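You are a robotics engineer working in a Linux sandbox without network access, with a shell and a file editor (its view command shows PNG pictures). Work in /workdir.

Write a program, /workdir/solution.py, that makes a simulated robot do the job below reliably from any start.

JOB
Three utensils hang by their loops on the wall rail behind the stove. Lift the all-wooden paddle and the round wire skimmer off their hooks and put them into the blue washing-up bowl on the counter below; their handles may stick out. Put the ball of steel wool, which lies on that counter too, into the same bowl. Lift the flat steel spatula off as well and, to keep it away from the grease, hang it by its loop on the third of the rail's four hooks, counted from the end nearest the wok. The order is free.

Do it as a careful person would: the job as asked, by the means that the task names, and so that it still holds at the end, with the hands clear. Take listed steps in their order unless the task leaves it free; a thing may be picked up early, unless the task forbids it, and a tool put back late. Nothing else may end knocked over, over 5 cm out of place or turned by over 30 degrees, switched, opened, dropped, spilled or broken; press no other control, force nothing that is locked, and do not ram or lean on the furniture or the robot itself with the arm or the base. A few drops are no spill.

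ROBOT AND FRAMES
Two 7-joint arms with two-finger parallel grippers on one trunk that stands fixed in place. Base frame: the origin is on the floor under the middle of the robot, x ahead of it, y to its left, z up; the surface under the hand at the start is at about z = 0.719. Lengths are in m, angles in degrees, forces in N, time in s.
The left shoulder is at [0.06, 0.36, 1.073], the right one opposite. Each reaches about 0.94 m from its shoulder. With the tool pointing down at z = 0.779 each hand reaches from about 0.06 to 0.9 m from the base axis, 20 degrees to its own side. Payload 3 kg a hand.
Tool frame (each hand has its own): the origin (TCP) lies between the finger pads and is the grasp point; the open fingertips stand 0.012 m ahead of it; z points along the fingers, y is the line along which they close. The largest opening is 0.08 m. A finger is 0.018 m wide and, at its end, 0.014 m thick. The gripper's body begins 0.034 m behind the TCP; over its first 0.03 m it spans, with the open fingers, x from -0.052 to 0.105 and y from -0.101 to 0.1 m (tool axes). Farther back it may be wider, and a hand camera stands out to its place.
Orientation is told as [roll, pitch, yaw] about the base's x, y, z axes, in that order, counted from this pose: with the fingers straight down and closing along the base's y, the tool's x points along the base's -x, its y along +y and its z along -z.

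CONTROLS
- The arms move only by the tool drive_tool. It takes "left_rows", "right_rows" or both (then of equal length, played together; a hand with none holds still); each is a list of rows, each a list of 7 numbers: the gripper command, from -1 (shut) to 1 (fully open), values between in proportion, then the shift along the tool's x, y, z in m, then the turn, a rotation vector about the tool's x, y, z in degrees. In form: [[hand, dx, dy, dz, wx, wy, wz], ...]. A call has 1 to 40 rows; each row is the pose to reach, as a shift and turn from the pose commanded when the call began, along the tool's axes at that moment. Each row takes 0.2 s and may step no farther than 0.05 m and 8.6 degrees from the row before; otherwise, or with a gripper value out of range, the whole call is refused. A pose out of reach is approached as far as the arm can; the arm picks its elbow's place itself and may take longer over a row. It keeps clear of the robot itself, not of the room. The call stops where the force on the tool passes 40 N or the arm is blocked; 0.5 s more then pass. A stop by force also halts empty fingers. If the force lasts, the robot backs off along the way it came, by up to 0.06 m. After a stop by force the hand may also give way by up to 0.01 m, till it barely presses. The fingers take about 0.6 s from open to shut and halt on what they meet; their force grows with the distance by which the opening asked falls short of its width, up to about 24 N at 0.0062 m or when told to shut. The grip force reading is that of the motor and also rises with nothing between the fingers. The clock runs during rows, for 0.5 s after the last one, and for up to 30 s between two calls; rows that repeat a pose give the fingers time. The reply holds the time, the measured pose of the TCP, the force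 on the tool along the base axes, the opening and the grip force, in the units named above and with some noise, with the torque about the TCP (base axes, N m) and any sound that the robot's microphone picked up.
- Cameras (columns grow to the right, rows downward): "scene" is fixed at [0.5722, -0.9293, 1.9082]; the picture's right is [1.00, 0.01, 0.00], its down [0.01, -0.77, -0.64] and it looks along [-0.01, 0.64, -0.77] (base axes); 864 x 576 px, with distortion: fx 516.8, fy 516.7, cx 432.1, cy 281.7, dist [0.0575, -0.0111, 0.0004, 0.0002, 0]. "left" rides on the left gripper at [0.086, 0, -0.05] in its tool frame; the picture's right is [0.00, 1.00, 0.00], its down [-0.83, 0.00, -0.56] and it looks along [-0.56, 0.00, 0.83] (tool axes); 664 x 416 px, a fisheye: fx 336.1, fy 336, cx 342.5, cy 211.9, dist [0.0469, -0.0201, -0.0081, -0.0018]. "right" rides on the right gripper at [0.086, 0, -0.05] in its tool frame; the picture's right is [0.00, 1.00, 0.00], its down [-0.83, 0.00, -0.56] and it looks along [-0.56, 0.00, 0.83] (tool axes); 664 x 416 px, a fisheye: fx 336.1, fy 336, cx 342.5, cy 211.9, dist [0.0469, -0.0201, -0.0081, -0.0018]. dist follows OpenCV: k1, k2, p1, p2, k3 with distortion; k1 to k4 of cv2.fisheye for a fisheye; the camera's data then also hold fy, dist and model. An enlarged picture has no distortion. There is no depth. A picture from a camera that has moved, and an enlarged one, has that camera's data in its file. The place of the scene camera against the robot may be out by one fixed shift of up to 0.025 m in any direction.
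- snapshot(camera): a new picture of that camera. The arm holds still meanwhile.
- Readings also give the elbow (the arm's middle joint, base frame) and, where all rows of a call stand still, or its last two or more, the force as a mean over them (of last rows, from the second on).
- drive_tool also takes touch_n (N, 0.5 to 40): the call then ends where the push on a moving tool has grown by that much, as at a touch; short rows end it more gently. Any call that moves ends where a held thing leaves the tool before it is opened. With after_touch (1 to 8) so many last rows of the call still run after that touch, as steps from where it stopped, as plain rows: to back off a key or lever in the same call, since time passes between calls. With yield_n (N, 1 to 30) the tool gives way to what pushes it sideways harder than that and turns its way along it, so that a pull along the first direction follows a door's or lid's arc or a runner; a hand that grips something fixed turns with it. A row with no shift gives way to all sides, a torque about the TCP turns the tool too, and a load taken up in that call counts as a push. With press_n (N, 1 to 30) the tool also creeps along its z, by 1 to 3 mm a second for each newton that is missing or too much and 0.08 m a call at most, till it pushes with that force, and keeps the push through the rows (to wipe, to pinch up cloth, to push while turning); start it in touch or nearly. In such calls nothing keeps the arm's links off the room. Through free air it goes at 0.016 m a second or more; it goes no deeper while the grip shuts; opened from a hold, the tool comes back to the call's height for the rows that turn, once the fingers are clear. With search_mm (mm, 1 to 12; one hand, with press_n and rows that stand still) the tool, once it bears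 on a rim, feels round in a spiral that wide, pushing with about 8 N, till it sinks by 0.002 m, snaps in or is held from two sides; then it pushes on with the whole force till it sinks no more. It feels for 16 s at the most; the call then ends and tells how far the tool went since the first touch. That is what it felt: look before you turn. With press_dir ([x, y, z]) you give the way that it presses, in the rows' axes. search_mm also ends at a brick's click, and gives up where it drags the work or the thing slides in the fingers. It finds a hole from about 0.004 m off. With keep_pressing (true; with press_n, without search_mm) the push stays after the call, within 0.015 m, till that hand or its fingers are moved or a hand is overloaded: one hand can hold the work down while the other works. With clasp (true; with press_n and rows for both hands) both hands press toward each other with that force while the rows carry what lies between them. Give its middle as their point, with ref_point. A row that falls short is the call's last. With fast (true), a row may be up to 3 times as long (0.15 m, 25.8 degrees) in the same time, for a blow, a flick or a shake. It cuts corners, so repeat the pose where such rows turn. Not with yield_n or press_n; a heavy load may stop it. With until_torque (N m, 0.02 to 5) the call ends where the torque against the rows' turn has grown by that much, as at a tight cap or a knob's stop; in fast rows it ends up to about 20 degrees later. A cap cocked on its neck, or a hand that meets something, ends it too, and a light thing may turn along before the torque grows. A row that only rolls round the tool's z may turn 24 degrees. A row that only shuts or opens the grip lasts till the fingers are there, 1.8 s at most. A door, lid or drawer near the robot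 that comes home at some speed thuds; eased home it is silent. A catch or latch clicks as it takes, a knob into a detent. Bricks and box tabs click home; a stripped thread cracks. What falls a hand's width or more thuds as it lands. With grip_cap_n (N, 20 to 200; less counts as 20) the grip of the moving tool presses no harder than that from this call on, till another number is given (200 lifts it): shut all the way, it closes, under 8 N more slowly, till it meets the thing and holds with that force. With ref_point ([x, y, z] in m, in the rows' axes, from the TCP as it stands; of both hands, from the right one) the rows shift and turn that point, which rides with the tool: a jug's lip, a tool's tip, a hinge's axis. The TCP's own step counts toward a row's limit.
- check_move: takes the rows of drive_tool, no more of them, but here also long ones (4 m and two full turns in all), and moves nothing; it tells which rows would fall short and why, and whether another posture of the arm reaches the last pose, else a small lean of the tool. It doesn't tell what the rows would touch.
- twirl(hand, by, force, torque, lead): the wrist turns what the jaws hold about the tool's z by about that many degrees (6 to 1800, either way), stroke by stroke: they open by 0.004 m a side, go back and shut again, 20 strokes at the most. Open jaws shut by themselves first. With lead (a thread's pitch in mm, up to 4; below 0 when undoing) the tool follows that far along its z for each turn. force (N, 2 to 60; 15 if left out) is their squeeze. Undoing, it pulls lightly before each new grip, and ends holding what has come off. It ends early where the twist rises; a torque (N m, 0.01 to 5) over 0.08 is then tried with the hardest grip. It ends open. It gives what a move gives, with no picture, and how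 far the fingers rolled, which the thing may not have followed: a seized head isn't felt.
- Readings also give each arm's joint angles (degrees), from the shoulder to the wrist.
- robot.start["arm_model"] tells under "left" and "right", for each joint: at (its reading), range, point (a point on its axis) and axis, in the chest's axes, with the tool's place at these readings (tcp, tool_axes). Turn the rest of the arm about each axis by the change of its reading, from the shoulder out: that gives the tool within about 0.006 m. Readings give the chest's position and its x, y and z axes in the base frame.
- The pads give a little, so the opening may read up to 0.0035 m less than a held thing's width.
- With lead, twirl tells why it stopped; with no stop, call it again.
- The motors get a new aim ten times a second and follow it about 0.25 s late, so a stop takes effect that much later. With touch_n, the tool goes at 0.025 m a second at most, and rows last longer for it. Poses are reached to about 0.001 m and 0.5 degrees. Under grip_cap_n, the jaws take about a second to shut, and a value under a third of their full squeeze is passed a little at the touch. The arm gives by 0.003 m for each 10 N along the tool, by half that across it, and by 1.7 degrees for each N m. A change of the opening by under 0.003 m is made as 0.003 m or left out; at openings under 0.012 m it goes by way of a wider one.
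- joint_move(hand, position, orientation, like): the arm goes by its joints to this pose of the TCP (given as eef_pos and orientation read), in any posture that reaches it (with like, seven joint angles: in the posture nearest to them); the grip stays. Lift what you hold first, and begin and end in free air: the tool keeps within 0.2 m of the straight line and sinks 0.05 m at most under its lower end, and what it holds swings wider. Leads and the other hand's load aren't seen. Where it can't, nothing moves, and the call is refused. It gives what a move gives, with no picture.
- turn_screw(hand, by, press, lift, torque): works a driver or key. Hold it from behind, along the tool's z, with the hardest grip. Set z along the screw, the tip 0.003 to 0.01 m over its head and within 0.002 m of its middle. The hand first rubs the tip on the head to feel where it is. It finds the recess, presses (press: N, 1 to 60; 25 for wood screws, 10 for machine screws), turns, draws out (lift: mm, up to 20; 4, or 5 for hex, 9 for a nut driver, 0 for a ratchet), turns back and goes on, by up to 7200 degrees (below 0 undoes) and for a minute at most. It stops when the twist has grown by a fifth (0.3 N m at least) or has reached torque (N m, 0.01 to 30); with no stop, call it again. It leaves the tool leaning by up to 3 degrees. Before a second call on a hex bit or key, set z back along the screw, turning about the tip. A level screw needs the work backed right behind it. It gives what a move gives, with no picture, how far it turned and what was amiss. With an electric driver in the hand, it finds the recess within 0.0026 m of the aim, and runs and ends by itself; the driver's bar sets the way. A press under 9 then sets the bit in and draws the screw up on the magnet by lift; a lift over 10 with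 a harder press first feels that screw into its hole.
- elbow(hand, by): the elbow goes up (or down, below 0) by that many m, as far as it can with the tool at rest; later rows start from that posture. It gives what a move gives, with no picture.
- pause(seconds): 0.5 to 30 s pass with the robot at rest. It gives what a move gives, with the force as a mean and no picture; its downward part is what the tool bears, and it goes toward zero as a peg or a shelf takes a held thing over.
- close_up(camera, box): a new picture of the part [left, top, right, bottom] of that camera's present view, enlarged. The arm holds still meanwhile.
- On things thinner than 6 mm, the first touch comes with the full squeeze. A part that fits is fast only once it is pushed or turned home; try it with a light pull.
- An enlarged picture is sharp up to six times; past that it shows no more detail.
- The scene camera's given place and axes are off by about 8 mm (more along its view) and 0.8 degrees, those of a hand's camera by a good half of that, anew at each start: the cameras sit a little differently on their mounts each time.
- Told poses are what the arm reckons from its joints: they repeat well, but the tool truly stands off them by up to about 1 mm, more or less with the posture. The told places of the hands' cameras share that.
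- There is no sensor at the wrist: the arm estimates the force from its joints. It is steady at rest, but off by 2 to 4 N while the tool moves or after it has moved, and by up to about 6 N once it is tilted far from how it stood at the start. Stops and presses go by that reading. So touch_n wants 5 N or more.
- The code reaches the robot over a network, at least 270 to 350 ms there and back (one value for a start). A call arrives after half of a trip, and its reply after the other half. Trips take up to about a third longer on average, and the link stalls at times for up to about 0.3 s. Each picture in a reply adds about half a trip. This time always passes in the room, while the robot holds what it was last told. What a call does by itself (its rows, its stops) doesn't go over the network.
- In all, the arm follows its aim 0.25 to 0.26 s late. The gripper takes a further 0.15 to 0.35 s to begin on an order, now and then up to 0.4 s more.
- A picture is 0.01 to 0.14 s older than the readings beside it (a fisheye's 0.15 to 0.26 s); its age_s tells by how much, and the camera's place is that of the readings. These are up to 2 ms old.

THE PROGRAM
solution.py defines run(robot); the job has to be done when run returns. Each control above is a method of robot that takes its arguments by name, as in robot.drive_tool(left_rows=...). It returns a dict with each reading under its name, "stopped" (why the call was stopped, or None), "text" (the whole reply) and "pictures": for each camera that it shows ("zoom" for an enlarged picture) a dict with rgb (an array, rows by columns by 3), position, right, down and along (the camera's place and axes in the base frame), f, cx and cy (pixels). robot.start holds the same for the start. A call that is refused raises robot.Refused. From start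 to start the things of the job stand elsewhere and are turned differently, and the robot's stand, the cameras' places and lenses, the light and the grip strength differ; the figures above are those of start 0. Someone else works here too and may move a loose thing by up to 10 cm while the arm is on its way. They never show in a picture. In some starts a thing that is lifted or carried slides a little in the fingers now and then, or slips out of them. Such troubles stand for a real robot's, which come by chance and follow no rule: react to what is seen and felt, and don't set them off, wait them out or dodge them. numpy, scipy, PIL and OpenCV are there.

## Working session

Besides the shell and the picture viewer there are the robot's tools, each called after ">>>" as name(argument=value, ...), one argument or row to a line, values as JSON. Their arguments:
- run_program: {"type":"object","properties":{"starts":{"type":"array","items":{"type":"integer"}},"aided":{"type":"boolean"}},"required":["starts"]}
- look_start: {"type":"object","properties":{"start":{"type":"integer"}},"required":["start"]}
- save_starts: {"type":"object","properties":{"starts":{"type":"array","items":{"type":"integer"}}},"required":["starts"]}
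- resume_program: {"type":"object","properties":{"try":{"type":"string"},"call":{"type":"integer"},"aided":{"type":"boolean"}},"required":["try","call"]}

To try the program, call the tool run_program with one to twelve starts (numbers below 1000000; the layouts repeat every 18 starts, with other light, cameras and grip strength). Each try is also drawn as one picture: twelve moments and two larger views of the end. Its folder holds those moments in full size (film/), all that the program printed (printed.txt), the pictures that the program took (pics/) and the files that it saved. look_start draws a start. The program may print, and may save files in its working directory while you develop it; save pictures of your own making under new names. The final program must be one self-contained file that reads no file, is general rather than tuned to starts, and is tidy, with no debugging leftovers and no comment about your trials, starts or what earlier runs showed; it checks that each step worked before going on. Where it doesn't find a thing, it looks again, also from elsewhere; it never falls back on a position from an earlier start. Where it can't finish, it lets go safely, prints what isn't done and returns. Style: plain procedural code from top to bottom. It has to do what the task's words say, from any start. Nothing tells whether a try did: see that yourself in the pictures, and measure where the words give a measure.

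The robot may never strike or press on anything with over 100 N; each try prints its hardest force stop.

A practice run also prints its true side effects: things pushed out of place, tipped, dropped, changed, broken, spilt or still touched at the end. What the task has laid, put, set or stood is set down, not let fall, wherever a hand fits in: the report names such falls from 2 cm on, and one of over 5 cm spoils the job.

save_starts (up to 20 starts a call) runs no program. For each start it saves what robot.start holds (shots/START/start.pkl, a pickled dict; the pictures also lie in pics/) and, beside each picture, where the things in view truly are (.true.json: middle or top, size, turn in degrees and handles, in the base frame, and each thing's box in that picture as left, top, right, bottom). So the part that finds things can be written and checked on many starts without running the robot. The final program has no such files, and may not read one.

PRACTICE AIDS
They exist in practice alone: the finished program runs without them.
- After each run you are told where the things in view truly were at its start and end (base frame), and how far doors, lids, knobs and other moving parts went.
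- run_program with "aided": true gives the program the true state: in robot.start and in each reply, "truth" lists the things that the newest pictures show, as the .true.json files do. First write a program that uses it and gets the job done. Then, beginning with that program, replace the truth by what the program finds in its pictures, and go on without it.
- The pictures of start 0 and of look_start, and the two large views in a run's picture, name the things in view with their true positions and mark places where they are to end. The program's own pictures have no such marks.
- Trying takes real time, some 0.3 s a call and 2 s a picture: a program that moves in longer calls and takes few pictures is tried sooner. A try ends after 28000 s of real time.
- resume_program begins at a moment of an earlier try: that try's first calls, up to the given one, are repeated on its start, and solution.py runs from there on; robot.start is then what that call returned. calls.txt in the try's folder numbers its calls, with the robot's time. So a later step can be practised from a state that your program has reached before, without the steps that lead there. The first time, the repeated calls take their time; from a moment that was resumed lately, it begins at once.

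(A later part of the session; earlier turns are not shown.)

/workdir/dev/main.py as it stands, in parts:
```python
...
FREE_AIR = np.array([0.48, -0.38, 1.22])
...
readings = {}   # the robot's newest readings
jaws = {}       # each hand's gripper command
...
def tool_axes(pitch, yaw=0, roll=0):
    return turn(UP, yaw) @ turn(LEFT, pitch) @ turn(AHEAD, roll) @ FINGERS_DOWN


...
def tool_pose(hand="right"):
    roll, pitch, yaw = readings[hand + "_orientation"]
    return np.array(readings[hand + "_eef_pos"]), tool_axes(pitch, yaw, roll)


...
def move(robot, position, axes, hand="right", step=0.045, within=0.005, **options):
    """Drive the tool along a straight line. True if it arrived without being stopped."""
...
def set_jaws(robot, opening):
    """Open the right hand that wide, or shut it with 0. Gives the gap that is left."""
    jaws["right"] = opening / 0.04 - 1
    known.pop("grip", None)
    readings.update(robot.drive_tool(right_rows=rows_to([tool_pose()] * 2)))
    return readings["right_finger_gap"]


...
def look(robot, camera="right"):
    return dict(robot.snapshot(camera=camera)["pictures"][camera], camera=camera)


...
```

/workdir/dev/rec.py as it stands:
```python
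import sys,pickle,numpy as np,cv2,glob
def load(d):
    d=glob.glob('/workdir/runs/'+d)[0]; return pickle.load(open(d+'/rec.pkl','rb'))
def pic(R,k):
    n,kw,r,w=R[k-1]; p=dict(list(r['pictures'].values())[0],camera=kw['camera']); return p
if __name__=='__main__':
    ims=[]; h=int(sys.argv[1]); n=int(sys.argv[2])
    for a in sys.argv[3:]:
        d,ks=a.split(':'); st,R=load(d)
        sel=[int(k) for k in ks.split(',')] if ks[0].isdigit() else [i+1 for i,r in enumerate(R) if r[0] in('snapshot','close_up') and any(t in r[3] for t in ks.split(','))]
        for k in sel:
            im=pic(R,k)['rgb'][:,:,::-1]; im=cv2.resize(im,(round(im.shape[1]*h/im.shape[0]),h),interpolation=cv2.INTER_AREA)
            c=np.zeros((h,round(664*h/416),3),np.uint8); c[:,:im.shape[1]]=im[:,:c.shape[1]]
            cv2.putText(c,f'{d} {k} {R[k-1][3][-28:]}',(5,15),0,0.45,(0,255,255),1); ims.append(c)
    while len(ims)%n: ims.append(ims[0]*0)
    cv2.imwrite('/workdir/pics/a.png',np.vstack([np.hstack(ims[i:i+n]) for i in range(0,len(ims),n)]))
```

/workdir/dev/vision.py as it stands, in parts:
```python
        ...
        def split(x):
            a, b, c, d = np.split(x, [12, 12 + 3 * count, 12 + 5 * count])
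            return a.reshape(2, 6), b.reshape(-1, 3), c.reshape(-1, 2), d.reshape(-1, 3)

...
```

```bash
cd /workdir; sed -n '/locate_wool/,$p' runs/018_start110/log.txt | cut -c1-330; cd dev; python summ.py '018_*'
```

```text
31 settle/bring/locate_wool/counter_views/withdraw t 61.5 [0.4807, -0.3785, 1.22] [-0.2, -0.1, -0.4] F [2.3, -1.2, -0.5] gap 0.08 q [-3, -25, 0, 122, 0, 82, -2]  
32 settle/bring/locate_wool/counter_views/withdraw t 62.7 [0.4809, -0.3791, 1.22] [-0.2, -0.1, 0.1] F [2.1, -1.2, -1.4] gap 0.08 q [-1, -25, -1, 122, -1, 82, -2]  
33 settle/bring/locate_wool/counter_views t 64.6 [0.3792, -0.2697, 1.0998] [0.2, 12.0, -0.3] F [1.6, -1.5, 0.3] gap 0.08 q [5, -33, 8, 144, 7, 80, 10]  
34 settle/bring/locate_wool/counter_views snapshot
     > find_wool [ 0.3719 -0.0039  0.741 ] None (0.6s)
35 settle/bring/locate_wool t 68.6 [0.3911, -0.0056, 1.1012] [0.0, 10.2, 0.0] F [0.6, -0.8, 1.1] gap 0.08 q [14, -9, 28, 122, 12, 74, 38]  
36 settle/bring/locate_wool t 70.2 [0.392, -0.0041, 0.9701] [-0.1, 10.1, 0.2] F [2.4, -0.8, 0.7] gap 0.08 q [15, 1, 30, 132, 8, 54, 40]  
37 settle/bring/locate_wool snapshot
     > find_wool [ 0.3761 -0.0026  0.741 ] None (0.1s)
38 settle/bring/pick_wool/plan_wool_grasp/in_reach every row is in reach
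     > plan_wool_grasp [(array([ 0.3551, -0.0026,  0.9328]), array([[-0.9063,  0.    ,  0.4226],
       [ 0.    ,  1.    ,  0.    ],
       [-0.4226,  0.    , -0.9063]])), (array([ 0.3551, -0.0026,  0.7828]), array([[-0.9063,  0.    ,  0.4226],
       [ 0.    ,  1.    ,  0.    ],
       [-0.4226,  0.    , -0.9063]])), (array([ 0.3741, -0.0026,  0.742 ]), array([[-0.9063,  0.    ,  0.4226],
       [ 0.    ,  1.    ,  0.    ],
       [-0.4226,  0.    , -0.9063]]))]  (1.2s)
39 settle/bring/pick_wool/set_jaws t 74.4 [0.3917, -0.0033, 0.9695] [-0.1, 10.0, 0.5] F [1.5, -1.0, 0.1] gap 0.08 q [15, 1, 30, 132, 8, 54, 40]  
40 settle/bring/pick_wool t 76.3 [0.3554, -0.0019, 0.9327] [0.2, -25.2, -0.5] F [3.4, -1.2, -0.2] gap 0.08 q [12, -6, 40, 150, -43, 24, 91]  
41 settle/bring/pick_wool t 83.3 [0.3545, -0.0032, 0.783] [-0.1, -24.8, 0.2] F [3.4, 0.2, -1.0] gap 0.08 q [93, 29, -44, 143, -64, 0, 120]  
42 settle/bring/pick_wool snapshot
     > find_wool [ 0.4128 -0.0042  0.741 ] None (0.0s)
43 settle/bring/pick_wool t 86.7 [0.3743, -0.0026, 0.7421] [0.0, -25.1, 0.1] F [2.1, -1.4, 0.1] gap 0.08 q [96, 42, -45, 142, -42, -9, 104]  
44 settle/bring/pick_wool/set_jaws t 89.0 [0.374, -0.0026, 0.7421] [-0.1, -25.2, 0.1] F [2.2, -1.6, -0.2] gap 0.0427 q [96, 42, -45, 142, -42, -9, 104]  
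45 settle/bring/pick_wool t 90.4 [0.3551, -0.0025, 0.7827] [0.1, -24.9, -0.1] F [1.4, -0.6, -1.5] gap 0.0402 q [102, 33, -49, 148, -34, -4, 95]  
46 settle/bring/pick_wool t 92.2 [0.3551, -0.0028, 0.9331] [0.1, -24.9, -0.1] F [3.2, -0.2, -1.5] gap 0.0402 q [125, -13, -73, 148, -63, 36, 103]  
47 settle/bring/pick_wool/withdraw t 93.7 [0.3552, -0.003, 0.9995] [0.1, -25.0, -0.2] F [2.6, 0.2, -1.7] gap 0.0398 q [117, -27, -61, 146, -62, 51, 99]  
48 settle/bring/pick_wool/withdraw t 97.1 [0.4808, -0.3792, 1.2205] [-0.1, 0.1, 0.3] F [2.5, -0.8, 0.3] gap 0.0266 q [86, -62, -51, 118, -46, 106, 40] STOP stopped in row 11 (right hand): the held thing left the tool; the commanded pose is now the measured one 
The steel wool: the arm is not free.
49 settle/let_go/withdraw t 97.9 [0.4807, -0.3793, 1.2206] [-0.1, 0.0, 0.3] F [3.1, -0.5, 0.2] gap 0.0 q [86, -62, -51, 118, -46, 106, 40] STOP stopped in row 1 (right hand): the held thing left the tool; the commanded pose is now the measured one 
Cannot go on: the arm is not free.
50  t 101.1 [0.3351, 0.0213, 1.4526] [0.0, -0.4, 0.1] F [-1.3, -2.9, -0.3] gap 0.08 q [60, -5, -8, 64, -1, 120, 52]  
51 withdraw t 102.2 [0.4795, -0.3793, 1.2206] [-0.1, 0.0, 0.3] F [2.9, -1.1, 0.7] gap 0.0 q [86, -62, -51, 118, -46, 106, 40]  
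NOT DONE: the steel wool is not in the bowl.
NOT DONE: the paddle is not in the bowl.
NOT DONE: the skimmer is not in the bowl.
NOT DONE: the spatula is not on the third hook.
== 018_start100 layout 10
   grips 87/-10.1 84/-10.2 97/-9.6 96/-9.8 97/-9.6
== 018_start101 layout 11
   grips 86/-9.9 86/-9.6 100/-10.2 98/-10.3 100/-10.0
== 018_start102 layout 12
    44 settle/bring/pick_wool/set_jaws t 80.1 [0.3917, -0.1168, 0.7418] [0.3, -29.5, -0.1] F [-0.4, 0.9, 0.6] gap 0.0493 STOP stopped in row 2 (right hand): the held thing left the tool; the commanded pose is now the measured one 
   grips 87/-9.4 88/-8.9 101/-9.5 100/-9.6 100/-9.2
== 018_start103 layout 13
   grips 87/-9.7 87/-9.7 99/-10.1 98/-10.2 100/-10.1
== 018_start104 layout 14
   grips 87/-9.7 88/-9.3 101/-9.9 99/-9.9 100/-9.7
== 018_start105 layout 15
   grips 89/-9.6 88/-9.3 100/-9.9 96/-14.5 96/-14.6
== 018_start106 layout 16
   grips 88/-10.0 89/-9.5 101/-9.8 101/-9.9 100/-9.7
== 018_start107 layout 17
   grips 88/-9.8 89/-9.1 101/-10.0 100/-10.1 101/-9.8
== 018_start108 layout 0
   grips 89/-10.4 89/-9.6 102/-10.0 100/-10.0 100/-10.1
== 018_start109 layout 1
    108 settle/bring/lay_utensil/carry t 222.2 [0.8145, -0.4595, 0.8659] [1.4, -21.0, -29.4] F [-0.1, 0.9, 0.0] gap 0.0182 STOP stopped in row 8 (right hand): the force on the tool changed by as much as was asked; the commanded pose n
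   grips 87/-9.6 87/-9.5 100/-10.1 99/-10.2 96/-13.7
== 018_start110 layout 2
    48 settle/bring/pick_wool/withdraw t 97.1 [0.4808, -0.3792, 1.2205] [-0.1, 0.1, 0.3] F [2.5, -0.8, 0.3] gap 0.0266 STOP stopped in row 11 (right hand): the held thing left the tool; the commanded pose is now the measured one 
   !! The steel wool: the arm is not free.
    49 settle/let_go/withdraw t 97.9 [0.4807, -0.3793, 1.2206] [-0.1, 0.0, 0.3] F [3.1, -0.5, 0.2] gap 0.0 STOP stopped in row 1 (right hand): the held thing left the tool; the commanded pose is now the measured one 
   !! Cannot go on: the arm is not free.
   !! NOT DONE: the steel wool is not in the bowl.
   !! NOT DONE: the paddle is not in the bowl.
   !! NOT DONE: the skimmer is not in the bowl.
   !! NOT DONE: the spatula is not on the third hook.
   grips 
== 018_start111 layout 3
   grips 88/-9.8 88/-9.3 100/-9.4 99/-9.6 99/-9.0
```

View /workdir/runs/018_start110/film.png

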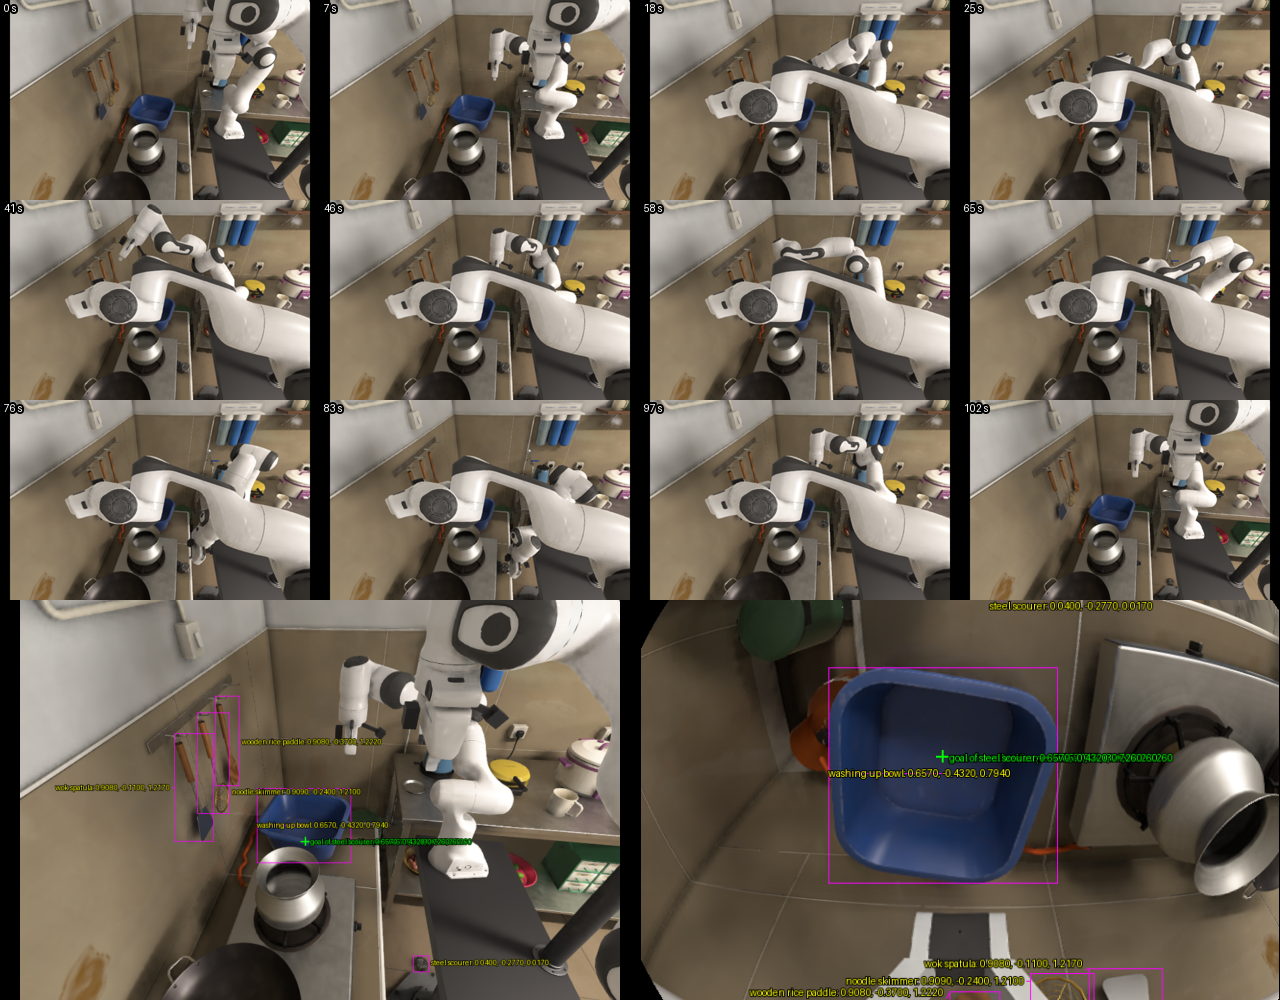

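```bash
cd /workdir/dev; python rec.py 416 2 018_start110:34,37,42 018_start102:pick_wool; python - <<'EOF'
from rec import load
st,R=load('018_start110')
for k in (43,44,45,46,47,48,49): print(k,R[k-1][2]['right_finger_gap'],R[k-1][2]['right_finger_force'],R[k-1][2]['stopped'], {a:b for a,b in R[k-1][2].items() if 'sound' in a})
print(R[47][2]['text']); print(R[48][2]['text'])
st,R=load('018_start102')
for k in (43,44,45,46,47,48,49): print(k,R[k-1][3],R[k-1][2].get('right_finger_gap'),R[k-1][2].get('right_finger_force'),R[k-1][2]['stopped'])
EOF
cd ..; for f in runs/01[23678]_*/log.txt; do echo -n "$(echo $f | cut -d/ -f2): "; grep -E "pick_wool|lay_wool" $f | grep -oE "gap 0.0[1-7][0-9]*" | cut -c7- | uniq | tr '\n' ' '; grep -E "pick_wool/set_jaws" $f | tail -1 | grep -oE "\] \[[-0-9., ]*\] F" ; done
```

```text
43 0.08 0.2 None {}
44 0.0427 24.1 None {}
45 0.0402 24.9 None {}
46 0.0402 24.5 None {}
47 0.0398 24.4 None {}
48 0.0266 0.1 stopped in row 11 (right hand): the held thing left the tool; the commanded pose is now the measured one {}
49 0.0 23.6 stopped in row 1 (right hand): the held thing left the tool; the commanded pose is now the measured one {}
t: 97.1
left_eef_pos: [0.736, 0.1228, 1.4092]
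left_orientation: [0.1, -64.3, -50.4]
left_ft_force: [-1.0, -0.3, -0.3]
left_torque: [0.02, 0.32, 0.17]
left_finger_gap: 0.08
left_finger_force: 0.1
left_joint angles: [55.5, 9.2, -46.0, 82.9, 59.6, 47.0, -62.4]
left_elbow: [0.1701, 0.3051, 1.3758]
right_eef_pos: [0.4808, -0.3792, 1.2205]
right_orientation: [-0.1, 0.1, 0.3]
right_ft_force: [2.5, -0.8, 0.3]
right_torque: [0.0, 0.23, 0.03]
right_finger_gap: 0.0266
right_finger_force: 0.1
right_joint angles: [86.2, -62.4, -51.0, 117.7, -45.8, 106.3, 40.1]
right_elbow: [0.1071, -0.6201, 1.266]
right joints allow a turn about the tool's z of: [110.0, -270.0]
chest position: [0.0003, -0.0001, 1.0732]
chest axes: [[1.0, -0.0001, -0.0001], [0.0001, 1.0, -0.0001], [0.0001, 0.0001, 1.0]]
heard: thud, thud
stopped in row 11 (right hand): the held thing left the tool; the commanded pose is now the measured one
t: 97.9
left_eef_pos: [0.7359, 0.1227, 1.4093]
left_orientation: [0.1, -64.4, -50.4]
left_ft_force: [-1.0, -0.6, -0.2]
left_torque: [0.05, 0.34, 0.16]
left_finger_gap: 0.08
left_finger_force: 0.0
left_joint angles: [55.5, 9.2, -46.0, 82.9, 59.6, 47.0, -62.4]
left_elbow: [0.1701, 0.3051, 1.3758]
right_eef_pos: [0.4807, -0.3793, 1.2206]
right_orientation: [-0.1, 0.0, 0.3]
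right_ft_force: [3.1, -0.5, 0.2]
right_torque: [-0.03, 0.31, 0.01]
right_finger_gap: 0.0
right_finger_force: 23.6
right_joint angles: [86.1, -62.4, -51.0, 117.7, -45.8, 106.3, 40.1]
right_elbow: [0.1071, -0.6201, 1.266]
right joints allow a turn about the tool's z of: [110.0, -270.0]
chest position: [0.0002, -0.0001, 1.0732]
chest axes: [[1.0, 0.0, 0.0], [0.0, 1.0, 0.0], [0.0, 0.0, 1.0]]
stopped in row 1 (right hand): the held thing left the tool; the commanded pose is now the measured one
43 settle/bring/pick_wool 0.0799 0.2 None
44 settle/bring/pick_wool/set_jaws 0.0493 34.5 stopped in row 2 (right hand): the held thing left the tool; the commanded pose is now the measured one
45 settle/bring/pick_wool 0.0378 36.2 None
46 settle/bring/pick_wool 0.0378 36.5 None
47 settle/bring/pick_wool/withdraw 0.0378 36.2 None
48 settle/bring/pick_wool/withdraw 0.0378 36.9 None
49 settle/bring/lay_wool/locate_bowl 0.0378 36.5 None
012_start13: 0424 0412 ] [0.0, 0.1, 0.0] F
012_start14: 0378 0374 ] [0.2, -0.1, 0.0] F
012_start16: 0425 0405 0403 ] [0.2, -0.2, 0.4] F
012_start17: 0376 0374 0372 0796 ] [0.2, 0.2, 0.0] F
012_start25: 0384 0382 ] [0.1, 9.9, -0.2] F
012_start28: 0485 0419 0417 0416 0417 0797 ] [0.0, 5.0, -0.1] F
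013_start36: 0481 042 0418 0798 ] [-0.2, -5.0, 0.0] F
013_start37: 0799 0475 0428 0418 0414 041 0799 ] [0.0, 0.0, 0.1] F
013_start38: 0481 0406 04 0403 0372 ] [0.0, -25.2, -0.1] F
013_start39: 0396 0378 0379 0378 0798 ] [0.3, -30.0, 0.0] F
013_start40: 0465 0426 0412 ] [-0.1, 0.2, 0.2] F
013_start41: 0414 04 ] [0.1, -24.8, 0.2] F
013_start42: 0471 041 0399 0798 ] [0.0, -9.9, 0.1] F
013_start43: 0451 04 ] [0.0, -0.1, 0.0] F
013_start44: 0424 039 0391 0356 0797 ] [0.0, -5.0, 15.4] F
013_start45: 0799 0425 0422 0408 0796 ] [0.0, -30.0, 0.1] F
013_start46: 0471 0426 0417 0414 0417 0795 ] [0.2, 0.0, 0.0] F
013_start47: 0416 0392 0388 ] [-0.1, 0.0, 0.1] F
016_start48: 0395 0381 0347 035 0347 035 0347 ] [-0.4, -30.1, 0.1] F
016_start49: 0485 043 0428 042 0798 ] [0.1, 5.2, -0.1] F
016_start50: 0493 0412 0409 ] [-0.1, -0.2, 0.0] F
016_start51: 0441 0395 0794 ] [0.2, -0.2, -0.1] F
016_start52: 0406 0399 0798 ] [0.0, 5.2, 0.2] F
016_start53: 039 0387 0384 ] [-0.1, -0.2, 0.1] F
016_start54: 0445 0406 0405 0403 ] [0.1, 0.1, -0.4] F
016_start60: 0437 0394 0796 ] [0.1, 0.0, 0.1] F
016_start61: 0399 0396 0798 ] [0.0, 20.0, -0.2] F
016_start62: 0446 0407 0796 ] [-0.1, 0.0, 29.9] F
016_start63: 0419 0378 0371 ] [0.0, 0.3, -0.2] F
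016_start64: 0496 0426 ] [-0.2, 14.9, 0.0] F
017_start0: 0505 0418 0412 ] [0.4, 0.3, 0.3] F
017_start1: 0432 0407 0398 0798 ] [0.0, 0.0, -0.1] F
017_start10: 0392 0388 0796 ] [0.3, 15.0, 0.2] F
017_start11: 0799 0446 0396 0393 0799 ] [0.1, 0.1, 0.3] F
017_start2: 0799 044 0388 0386 0388 0386 0385 0799 ] [0.3, -24.7, 0.1] F
017_start3: 0799 0412 0398 ] [0.2, -20.2, -0.1] F
017_start4: 0419 04 0397 0797 ] [0.1, -0.2, 0.0] F
017_start5: 0393 0385 0705 0798 0416 0377 ] [0.1, -10.1, -0.2] F
017_start6: 0799 0393 0373 037 0799 ] [-0.1, 0.1, 0.0] F
017_start7: 0439 0413 0398 0396 0394 0795 ] [0.0, 15.1, 0.0] F
017_start8: 0506 0435 0434 0433 0428 0416 0413 ] [-0.2, 0.1, 30.0] F
017_start9: 0432 0396 0392 0388 0386 ] [0.2, -4.9, 0.1] F
018_start100: 0439 0397 0395 0794 ] [-0.2, 14.8, -0.3] F
018_start101: 0435 04 0398 0798 ] [0.3, -0.1, 0.1] F
018_start102: 0799 0493 0378 0796 ] [0.3, -29.5, -0.1] F
018_start103: 0474 0419 0416 0798 ] [0.3, 5.1, 0.0] F
018_start104: 0394 0388 ] [0.0, -0.3, 0.0] F
018_start105: 044 0413 041 ] [-0.1, 0.0, 0.2] F
018_start106: 0377 0374 ] [0.3, 4.9, 0.1] F
018_start107: 0383 0381 ] [0.0, -0.2, -0.1] F
018_start108: 0422 0387 0797 ] [-0.1, 0.0, -0.3] F
018_start109: 0799 0439 0389 0385 0799 ] [-0.3, -0.2, -0.3] F
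018_start110: 0427 0402 0398 0266 ] [-0.1, -25.2, 0.1] F
018_start111: 0458 0426 0425 0794 ] [0.1, -30.0, 0.0] F
```

View /workdir/pics/a.png

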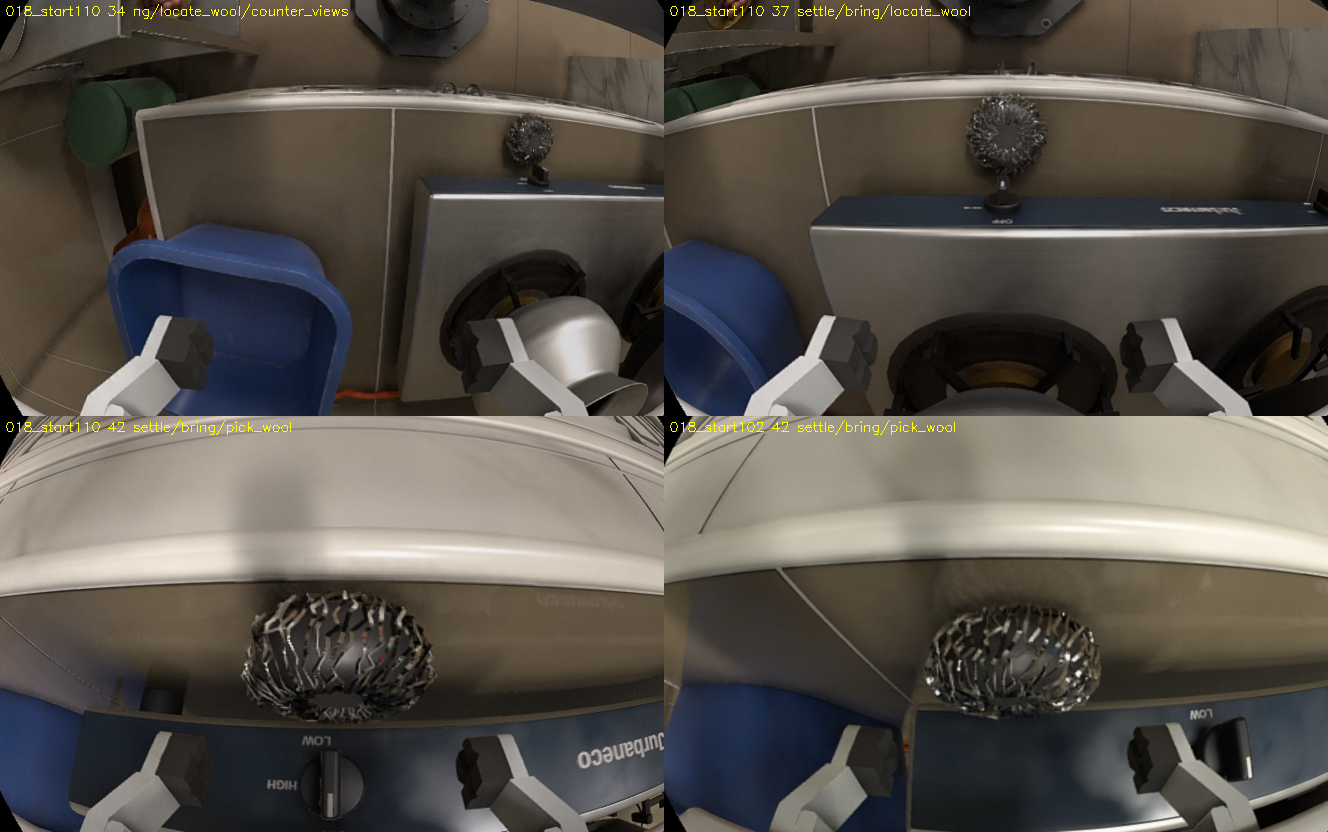

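```bash
cd /workdir/dev; cat > e12.py <<'EOF'
import glob,numpy as np,sys
import main as M
from rec import load
np.set_printoptions(precision=1,suppress=True)
for d in sorted(sum([glob.glob('/workdir/runs/'+g) for g in sys.argv[1:]],[])):
    st,R=load(d.split('/')[-1]); out=[]; last=None
    for k,r in enumerate(R):
        if ('pick_wool' in r[3] or 'lay_wool' in r[3]) and 'right_eef_pos' in r[2]:
            M.readings.update(r[2]); p,a=M.tool_pose()
            for o in (r[2].get('truth') or []):
                if 'scourer' in o['name'] and (0.01<r[2]['right_finger_gap']<0.07):
                    v=(np.array(o['centre'])-p)@a*1e3
                    if last is None or np.abs(v-last).max()>1.5: out.append('%d:%s g%.0f'%(k+1,v,1e3*r[2]['right_finger_gap'])); last=v
            if 'set_jaws' in r[3] and r[2]['right_finger_gap']<0.07: out.append('pitch %.0f F%.0f'%(r[2]['right_orientation'][1],r[2]['right_finger_force']))
    print(d.split('/')[-1],' '.join(out))
EOF
python e12.py '01[36]_*' '017_start[0-8]'
```

```text
013_start36 61:[-2.7 -0.2  5. ] g48 pitch -5 F19
013_start37 42:[-1.9 -0.1  4.9] g48 pitch 0 F18 44:[-1.2  0.6  3.2] g42
013_start38 42:[ 1.2 -0.6  4.5] g48 pitch -25 F19 49:[2.  0.6 6.3] g40 56:[3.  0.8 9.1] g37
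013_start39 42:[ 3.6 -0.3  4.2] g40 pitch -30 F32
013_start40 42:[-1.7  0.2  4.5] g46 pitch 0 F19
013_start41 42:[-4.2  0.2  7.4] g41 pitch -25 F32
013_start42 63:[-5.9 -0.5  6.2] g47 pitch -10 F21
013_start43 42:[-1.7  0.   4.8] g45 pitch -0 F24
013_start44 42:[-0.2  0.3  5.4] g42 pitch -5 F27 49:[-2.2 -0.7 11.2] g36
013_start45 61:[ 2.  -0.6  5.2] g42 pitch -30 F20 65:[1.6 1.  6.7] g41
013_start46 42:[-1.  -0.   5.2] g47 pitch 0 F20
013_start47 42:[1.4 0.1 5.1] g42 pitch 0 F29
016_start48 46:[-2.1 -0.1  6.7] g40 pitch -30 F36 54:[-2.6 -0.1  8.6] g38 55:[ 0.3  0.  13. ] g35
016_start49 44:[-1.8  0.2  4.9] g48 pitch 5 F18
016_start50 44:[-0.5 -0.1  4.4] g49 pitch -0 F16
016_start51 44:[-6.  -0.   5.1] g44 pitch -0 F28
016_start52 44:[-0.4  0.5  4.5] g41 pitch 5 F28
016_start53 44:[-0.7 -0.2  4.8] g39 pitch -0 F34
016_start54 44:[-4.3 -0.3  4.9] g44 pitch 0 F24
016_start60 44:[-1.3 -0.3  5. ] g44 pitch 0 F25
016_start61 44:[-5.  -0.3  3.4] g40 pitch 20 F28
016_start62 44:[-1.6  0.2  5.2] g45 pitch 0 F24
016_start63 44:[-5.   0.1  5.2] g42 pitch 0 F33 49:[-4.7  0.7  3.4] g37
016_start64 44:[-2.   0.2  5.1] g50 pitch 15 F18
017_start0 44:[-2.5 -0.2  4.8] g50 pitch 0 F18
017_start1 44:[ 0.1 -0.1  4.7] g43 pitch 0 F24
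017_start2 44:[-1.1 -0.9  6.1] g44 pitch -25 F12 48:[ 0.6 -0.5  7.5] g39
017_start3 63:[-1.3  1.5  5.4] g41 pitch -20 F29 67:[-0.8 -0.5  4.9] g40
017_start4 44:[-1.3 -0.2  5.3] g42 pitch -0 F28
017_start5 44:[-1.9 -0.6  6.1] g39 pitch -25 F40 pitch -25 F28 67:[ 1.2 -0.2  4.7] g42 pitch -10 F29 71:[-0.4  1.6  4.2] g38 76:[1.1 1.2 4.5] g38
017_start6 68:[-3.7 -0.1  4.2] g39 pitch 0 F45 71:[-2.2  0.6  4.2] g37
017_start7 44:[-3.5 -0.2  4.1] g44 pitch 15 F23
017_start8 44:[-2.2  0.2  5.3] g51 pitch 0 F16 52:[-3.9 -0.2  3.5] g41
```

```bash
cd /workdir; sed -n 40,52p runs/018_start110/calls.txt | cut -c1-150; cat dev/main.py > solution.py; cat >> solution.py <<'EOF'


def run(robot):
    np.set_printoptions(precision=4, suppress=True)
    readings.update(robot.start); jaws.update(left=1.0, right=-1.0)
    def say():
        p, a = tool_pose()
        w = [o for o in (readings.get('truth') or []) if 'scourer' in o['name']]
        print(readings['t'], p, readings['right_finger_gap'], readings['right_finger_force'], w and (np.array(w[0]['centre']) - p) @ a * 1e3, readings['stopped'], readings.get('heard'))
    say()
    p0, a0 = tool_pose()
    for s in np.arange(1, 7) / 6:
        move(robot, p0 + (FREE_AIR - p0) * s, tool_axes(-25 * (1 - s))); say()
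    print(sorted(readings))
EOF
```

```text
40 76.3 s drive_tool
41 83.3 s drive_tool
42 83.7 s snapshot
43 86.7 s drive_tool
44 89.0 s drive_tool
45 90.4 s drive_tool
46 92.2 s drive_tool
47 93.7 s drive_tool
48 97.1 s drive_tool
49 97.9 s drive_tool
50 101.1 s drive_tool
51 102.2 s drive_tool
```

>>> resume_program(
  try="018_start110",
  call=47,
  aided=true,
)

```text
start 110: the program ran to its end; ended at 103 s after 6 calls; force stops 0; side effects: steel scourer was dropped, not set down; picture: runs/019_start110/film.png
truly, at the start (base frame, m): wooden rice paddle middle [0.908, -0.37, 1.222], turned -90.0 degrees; washing up bowl middle [0.657, -0.432, 0.794], turned -10.0 degrees; noodle skimmer middle [0.909, -0.24, 1.21], turned -90.0 degrees; steel scourer middle [0.374, -0.002, 0.737], turned 42.0 degrees; wok spatula middle [0.908, -0.11, 1.217], turned -90.0 degrees; utensil peg three top [0.908, -0.37, 1.383], turned -90.0 degrees
truly, at the end (base frame, m): wooden rice paddle middle [0.908, -0.37, 1.222], turned -90.0 degrees; washing up bowl middle [0.657, -0.432, 0.794], turned -10.0 degrees; noodle skimmer middle [0.909, -0.24, 1.21], turned -90.0 degrees; steel scourer middle [0.473, -0.387, 0.743], turned -35.0 degrees; wok spatula middle [0.908, -0.11, 1.217], turned -90.0 degrees; utensil peg three top [0.908, -0.37, 1.383], turned -90.0 degrees
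truly, parts that move: extractor fan switch turns from -10 (shut) to 10 (open) degrees: -10 at the start, -10 to -10 on the way, -10 at the end; right ring knob turns from 0 (shut) to 160 (open) degrees: -0 at the start, -0 to -0 on the way, -0 at the end; left ring knob turns from 0 (shut) to 160 (open) degrees: -0 at the start, -0 to -0 on the way, -0 at the end; stove cupboard right door turns from 0 (shut) to 105 (open) degrees: 0 at the start, 0 to 0 on the way, 0 at the end; stove cupboard left door turns from 0 (shut) to 105 (open) degrees: 0 at the start, 0 to 0 on the way, 0 at the end
93.7 [ 0.355  -0.0031  0.9998] 0.0398 24.4 [1.9678 0.092  6.5855] None None
95.9 [ 0.376  -0.0652  1.0361] 0.036 28.7 [ 4.9837  0.2    13.1899] None None
97.1 [ 0.3966 -0.1286  1.0732] 0.0355 27.0 [ 4.678  -0.401  13.4207] None None
98.4 [ 0.4176 -0.1911  1.1105] 0.0355 26.5 [ 5.6999  0.1136 13.5837] None None
99.6 [ 0.4388 -0.255   1.1473] 0.0355 26.6 [ 4.8829  0.0093 13.7291] None None
100.9 [ 0.4596 -0.3174  1.1829] 0.0355 26.5 [ 5.5111 -0.6237 13.5635] None None
102.5 [ 0.4794 -0.3794  1.2202] 0.0184 0.0 [ 31.2321  -1.622  469.1497] stopped in row 2 (right hand): the held thing left the tool; the commanded pose is now the measured one thud
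['arm_model', 'chest axes', 'chest position', 'heard', 'left_eef_pos', 'left_elbow', 'left_finger_force', 'left_finger_gap', 'left_ft_force', 'left_joint angles', 'left_orientation', 'left_torque', 'pictures', "right joints allow a turn about the tool's z of", 'right_eef_pos', 'right_elbow', 'right_finger_force', 'right_finger_gap', 'right_ft_force', 'right_joint angles', 'right_orientation', 'right_torque', 'stopped', 'stopped in row 2 (right hand)', 't', 'text', 'truth']
```

```bash
cd /workdir; cat dev/main.py > solution.py; cat >> solution.py <<'EOF'


def run(robot):
    np.set_printoptions(precision=4, suppress=True)
    readings.update(robot.start); jaws.update(left=1.0, right=1.0)
    def say():
        p, a = tool_pose()
        w = [o for o in (readings.get('truth') or []) if 'scourer' in o['name']]
        print(readings['t'], p, readings['right_finger_gap'], readings['right_finger_force'], w and (np.array(w[0]['centre']) - p) @ a * 1e3, readings['stopped'], readings.get('heard'))
    look(robot)
    a = tool_axes(-25)
    move(robot, np.array([0.3765, -0.0026, 0.736]), a, step=0.005, touch_n=7); say()
    set_jaws(robot, 0); say()
    move(robot, np.array([0.355, -0.0026, 0.783]), a, step=0.02); say()
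    move(robot, np.array([0.355, -0.0026, 0.933]), a); say()
    move(robot, np.array([0.355, -0.0026, 1.0]), a); say()
    p0, a0 = tool_pose()
    for s in np.arange(1, 7) / 6:
        move(robot, p0 + (FREE_AIR - p0) * s, tool_axes(-25 * (1 - s))); say()
    for p in ([0.6, -0.43, 1.15], [0.68, -0.43, 1.15], [0.68, -0.43, 0.95], [0.68, -0.43, 0.8]):
        move(robot, np.array(p), tool_axes(0)); say()
EOF
```

```text
(no output)
```

>>> resume_program(
  try="018_start110",
  call=41,
  aided=true,
)

```text
start 110: the program ran to its end; ended at 111 s after 16 calls; force stops 0; side effects: steel scourer is still touched; picture: runs/020_start110/film.png
truly, at the start (base frame, m): wooden rice paddle middle [0.908, -0.37, 1.222], turned -90.0 degrees; washing up bowl middle [0.657, -0.432, 0.794], turned -10.0 degrees; noodle skimmer middle [0.909, -0.24, 1.21], turned -90.0 degrees; steel scourer middle [0.374, -0.002, 0.737], turned 42.0 degrees; wok spatula middle [0.908, -0.11, 1.217], turned -90.0 degrees; utensil peg three top [0.908, -0.37, 1.383], turned -90.0 degrees
truly, at the end (base frame, m): wooden rice paddle middle [0.908, -0.37, 1.222], turned -90.0 degrees; washing up bowl middle [0.657, -0.432, 0.794], turned -10.0 degrees; noodle skimmer middle [0.909, -0.24, 1.21], turned -90.0 degrees; steel scourer middle [0.678, -0.431, 0.8], turned 44.0 degrees; wok spatula middle [0.908, -0.11, 1.217], turned -90.0 degrees; utensil peg three top [0.908, -0.37, 1.383], turned -90.0 degrees; gas hose middle [0.869, -0.483, 0.686]; sticky rice pot middle [0.63, -0.005, 0.943], turned 0.0 degrees
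truly, parts that move: extractor fan switch turns from -10 (shut) to 10 (open) degrees: -10 at the start, -10 to -10 on the way, -10 at the end; right ring knob turns from 0 (shut) to 160 (open) degrees: -0 at the start, -0 to -0 on the way, -0 at the end; left ring knob turns from 0 (shut) to 160 (open) degrees: -0 at the start, -0 to -0 on the way, -0 at the end; stove cupboard right door turns from 0 (shut) to 105 (open) degrees: 0 at the start, 0 to 0 on the way, 0 at the end; stove cupboard left door turns from 0 (shut) to 105 (open) degrees: 0 at the start, 0 to 0 on the way, 0 at the end
86.9 [ 0.3772 -0.0022  0.7361] 0.08 0.0 [ 2.516   0.2    -2.1725] None None
89.3 [ 0.377  -0.0024  0.7362] 0.0419 27.7 [ 2.3767  0.4017 -1.9975] None None
91.6 [ 0.3558 -0.0029  0.7826] 0.0397 27.5 [ 2.3661 -0.1005 -1.5497] None None
93.2 [ 0.3545 -0.0031  0.9334] 0.0394 26.1 [ 2.4377  0.0893 -0.6854] None None
95.2 [ 0.3542 -0.0026  0.9989] 0.0397 27.4 [ 1.9526  0.5979 -1.0198] None None
96.5 [ 0.3755 -0.0651  1.0359] 0.0397 27.6 [ 2.3012  0.1104 -0.9809] None None
97.8 [ 0.3958 -0.1279  1.0722] 0.0397 26.8 [ 2.4489 -0.118  -1.5744] None None
99.2 [ 0.4173 -0.1919  1.1102] 0.0397 27.6 [ 2.0658 -0.0915 -1.29  ] None None
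100.6 [ 0.4379 -0.2545  1.1457] 0.0397 27.6 [ 1.8386 -0.4957 -0.5689] None None
101.9 [ 0.4598 -0.3173  1.1835] 0.0397 27.5 [ 2.7571 -0.7086 -0.6904] None None
103.2 [ 0.4797 -0.3795  1.2201] 0.0394 26.1 [ 1.7005 -0.4995  0.0937] None None
105.7 [ 0.5997 -0.4294  1.1504] 0.0394 26.1 [ 1.7    -0.5948  0.4079] None None
106.9 [ 0.6808 -0.4303  1.1497] 0.0394 26.1 [ 1.8024 -0.6942 -0.2988] None None
108.9 [ 0.6801 -0.4293  0.9498] 0.0394 26.2 [ 2.0975 -0.7066 -0.2025] None None
110.6 [ 0.6802 -0.4304  0.7999] 0.0392 26.6 [ 2.1975 -0.6079 -0.1066] None None
```

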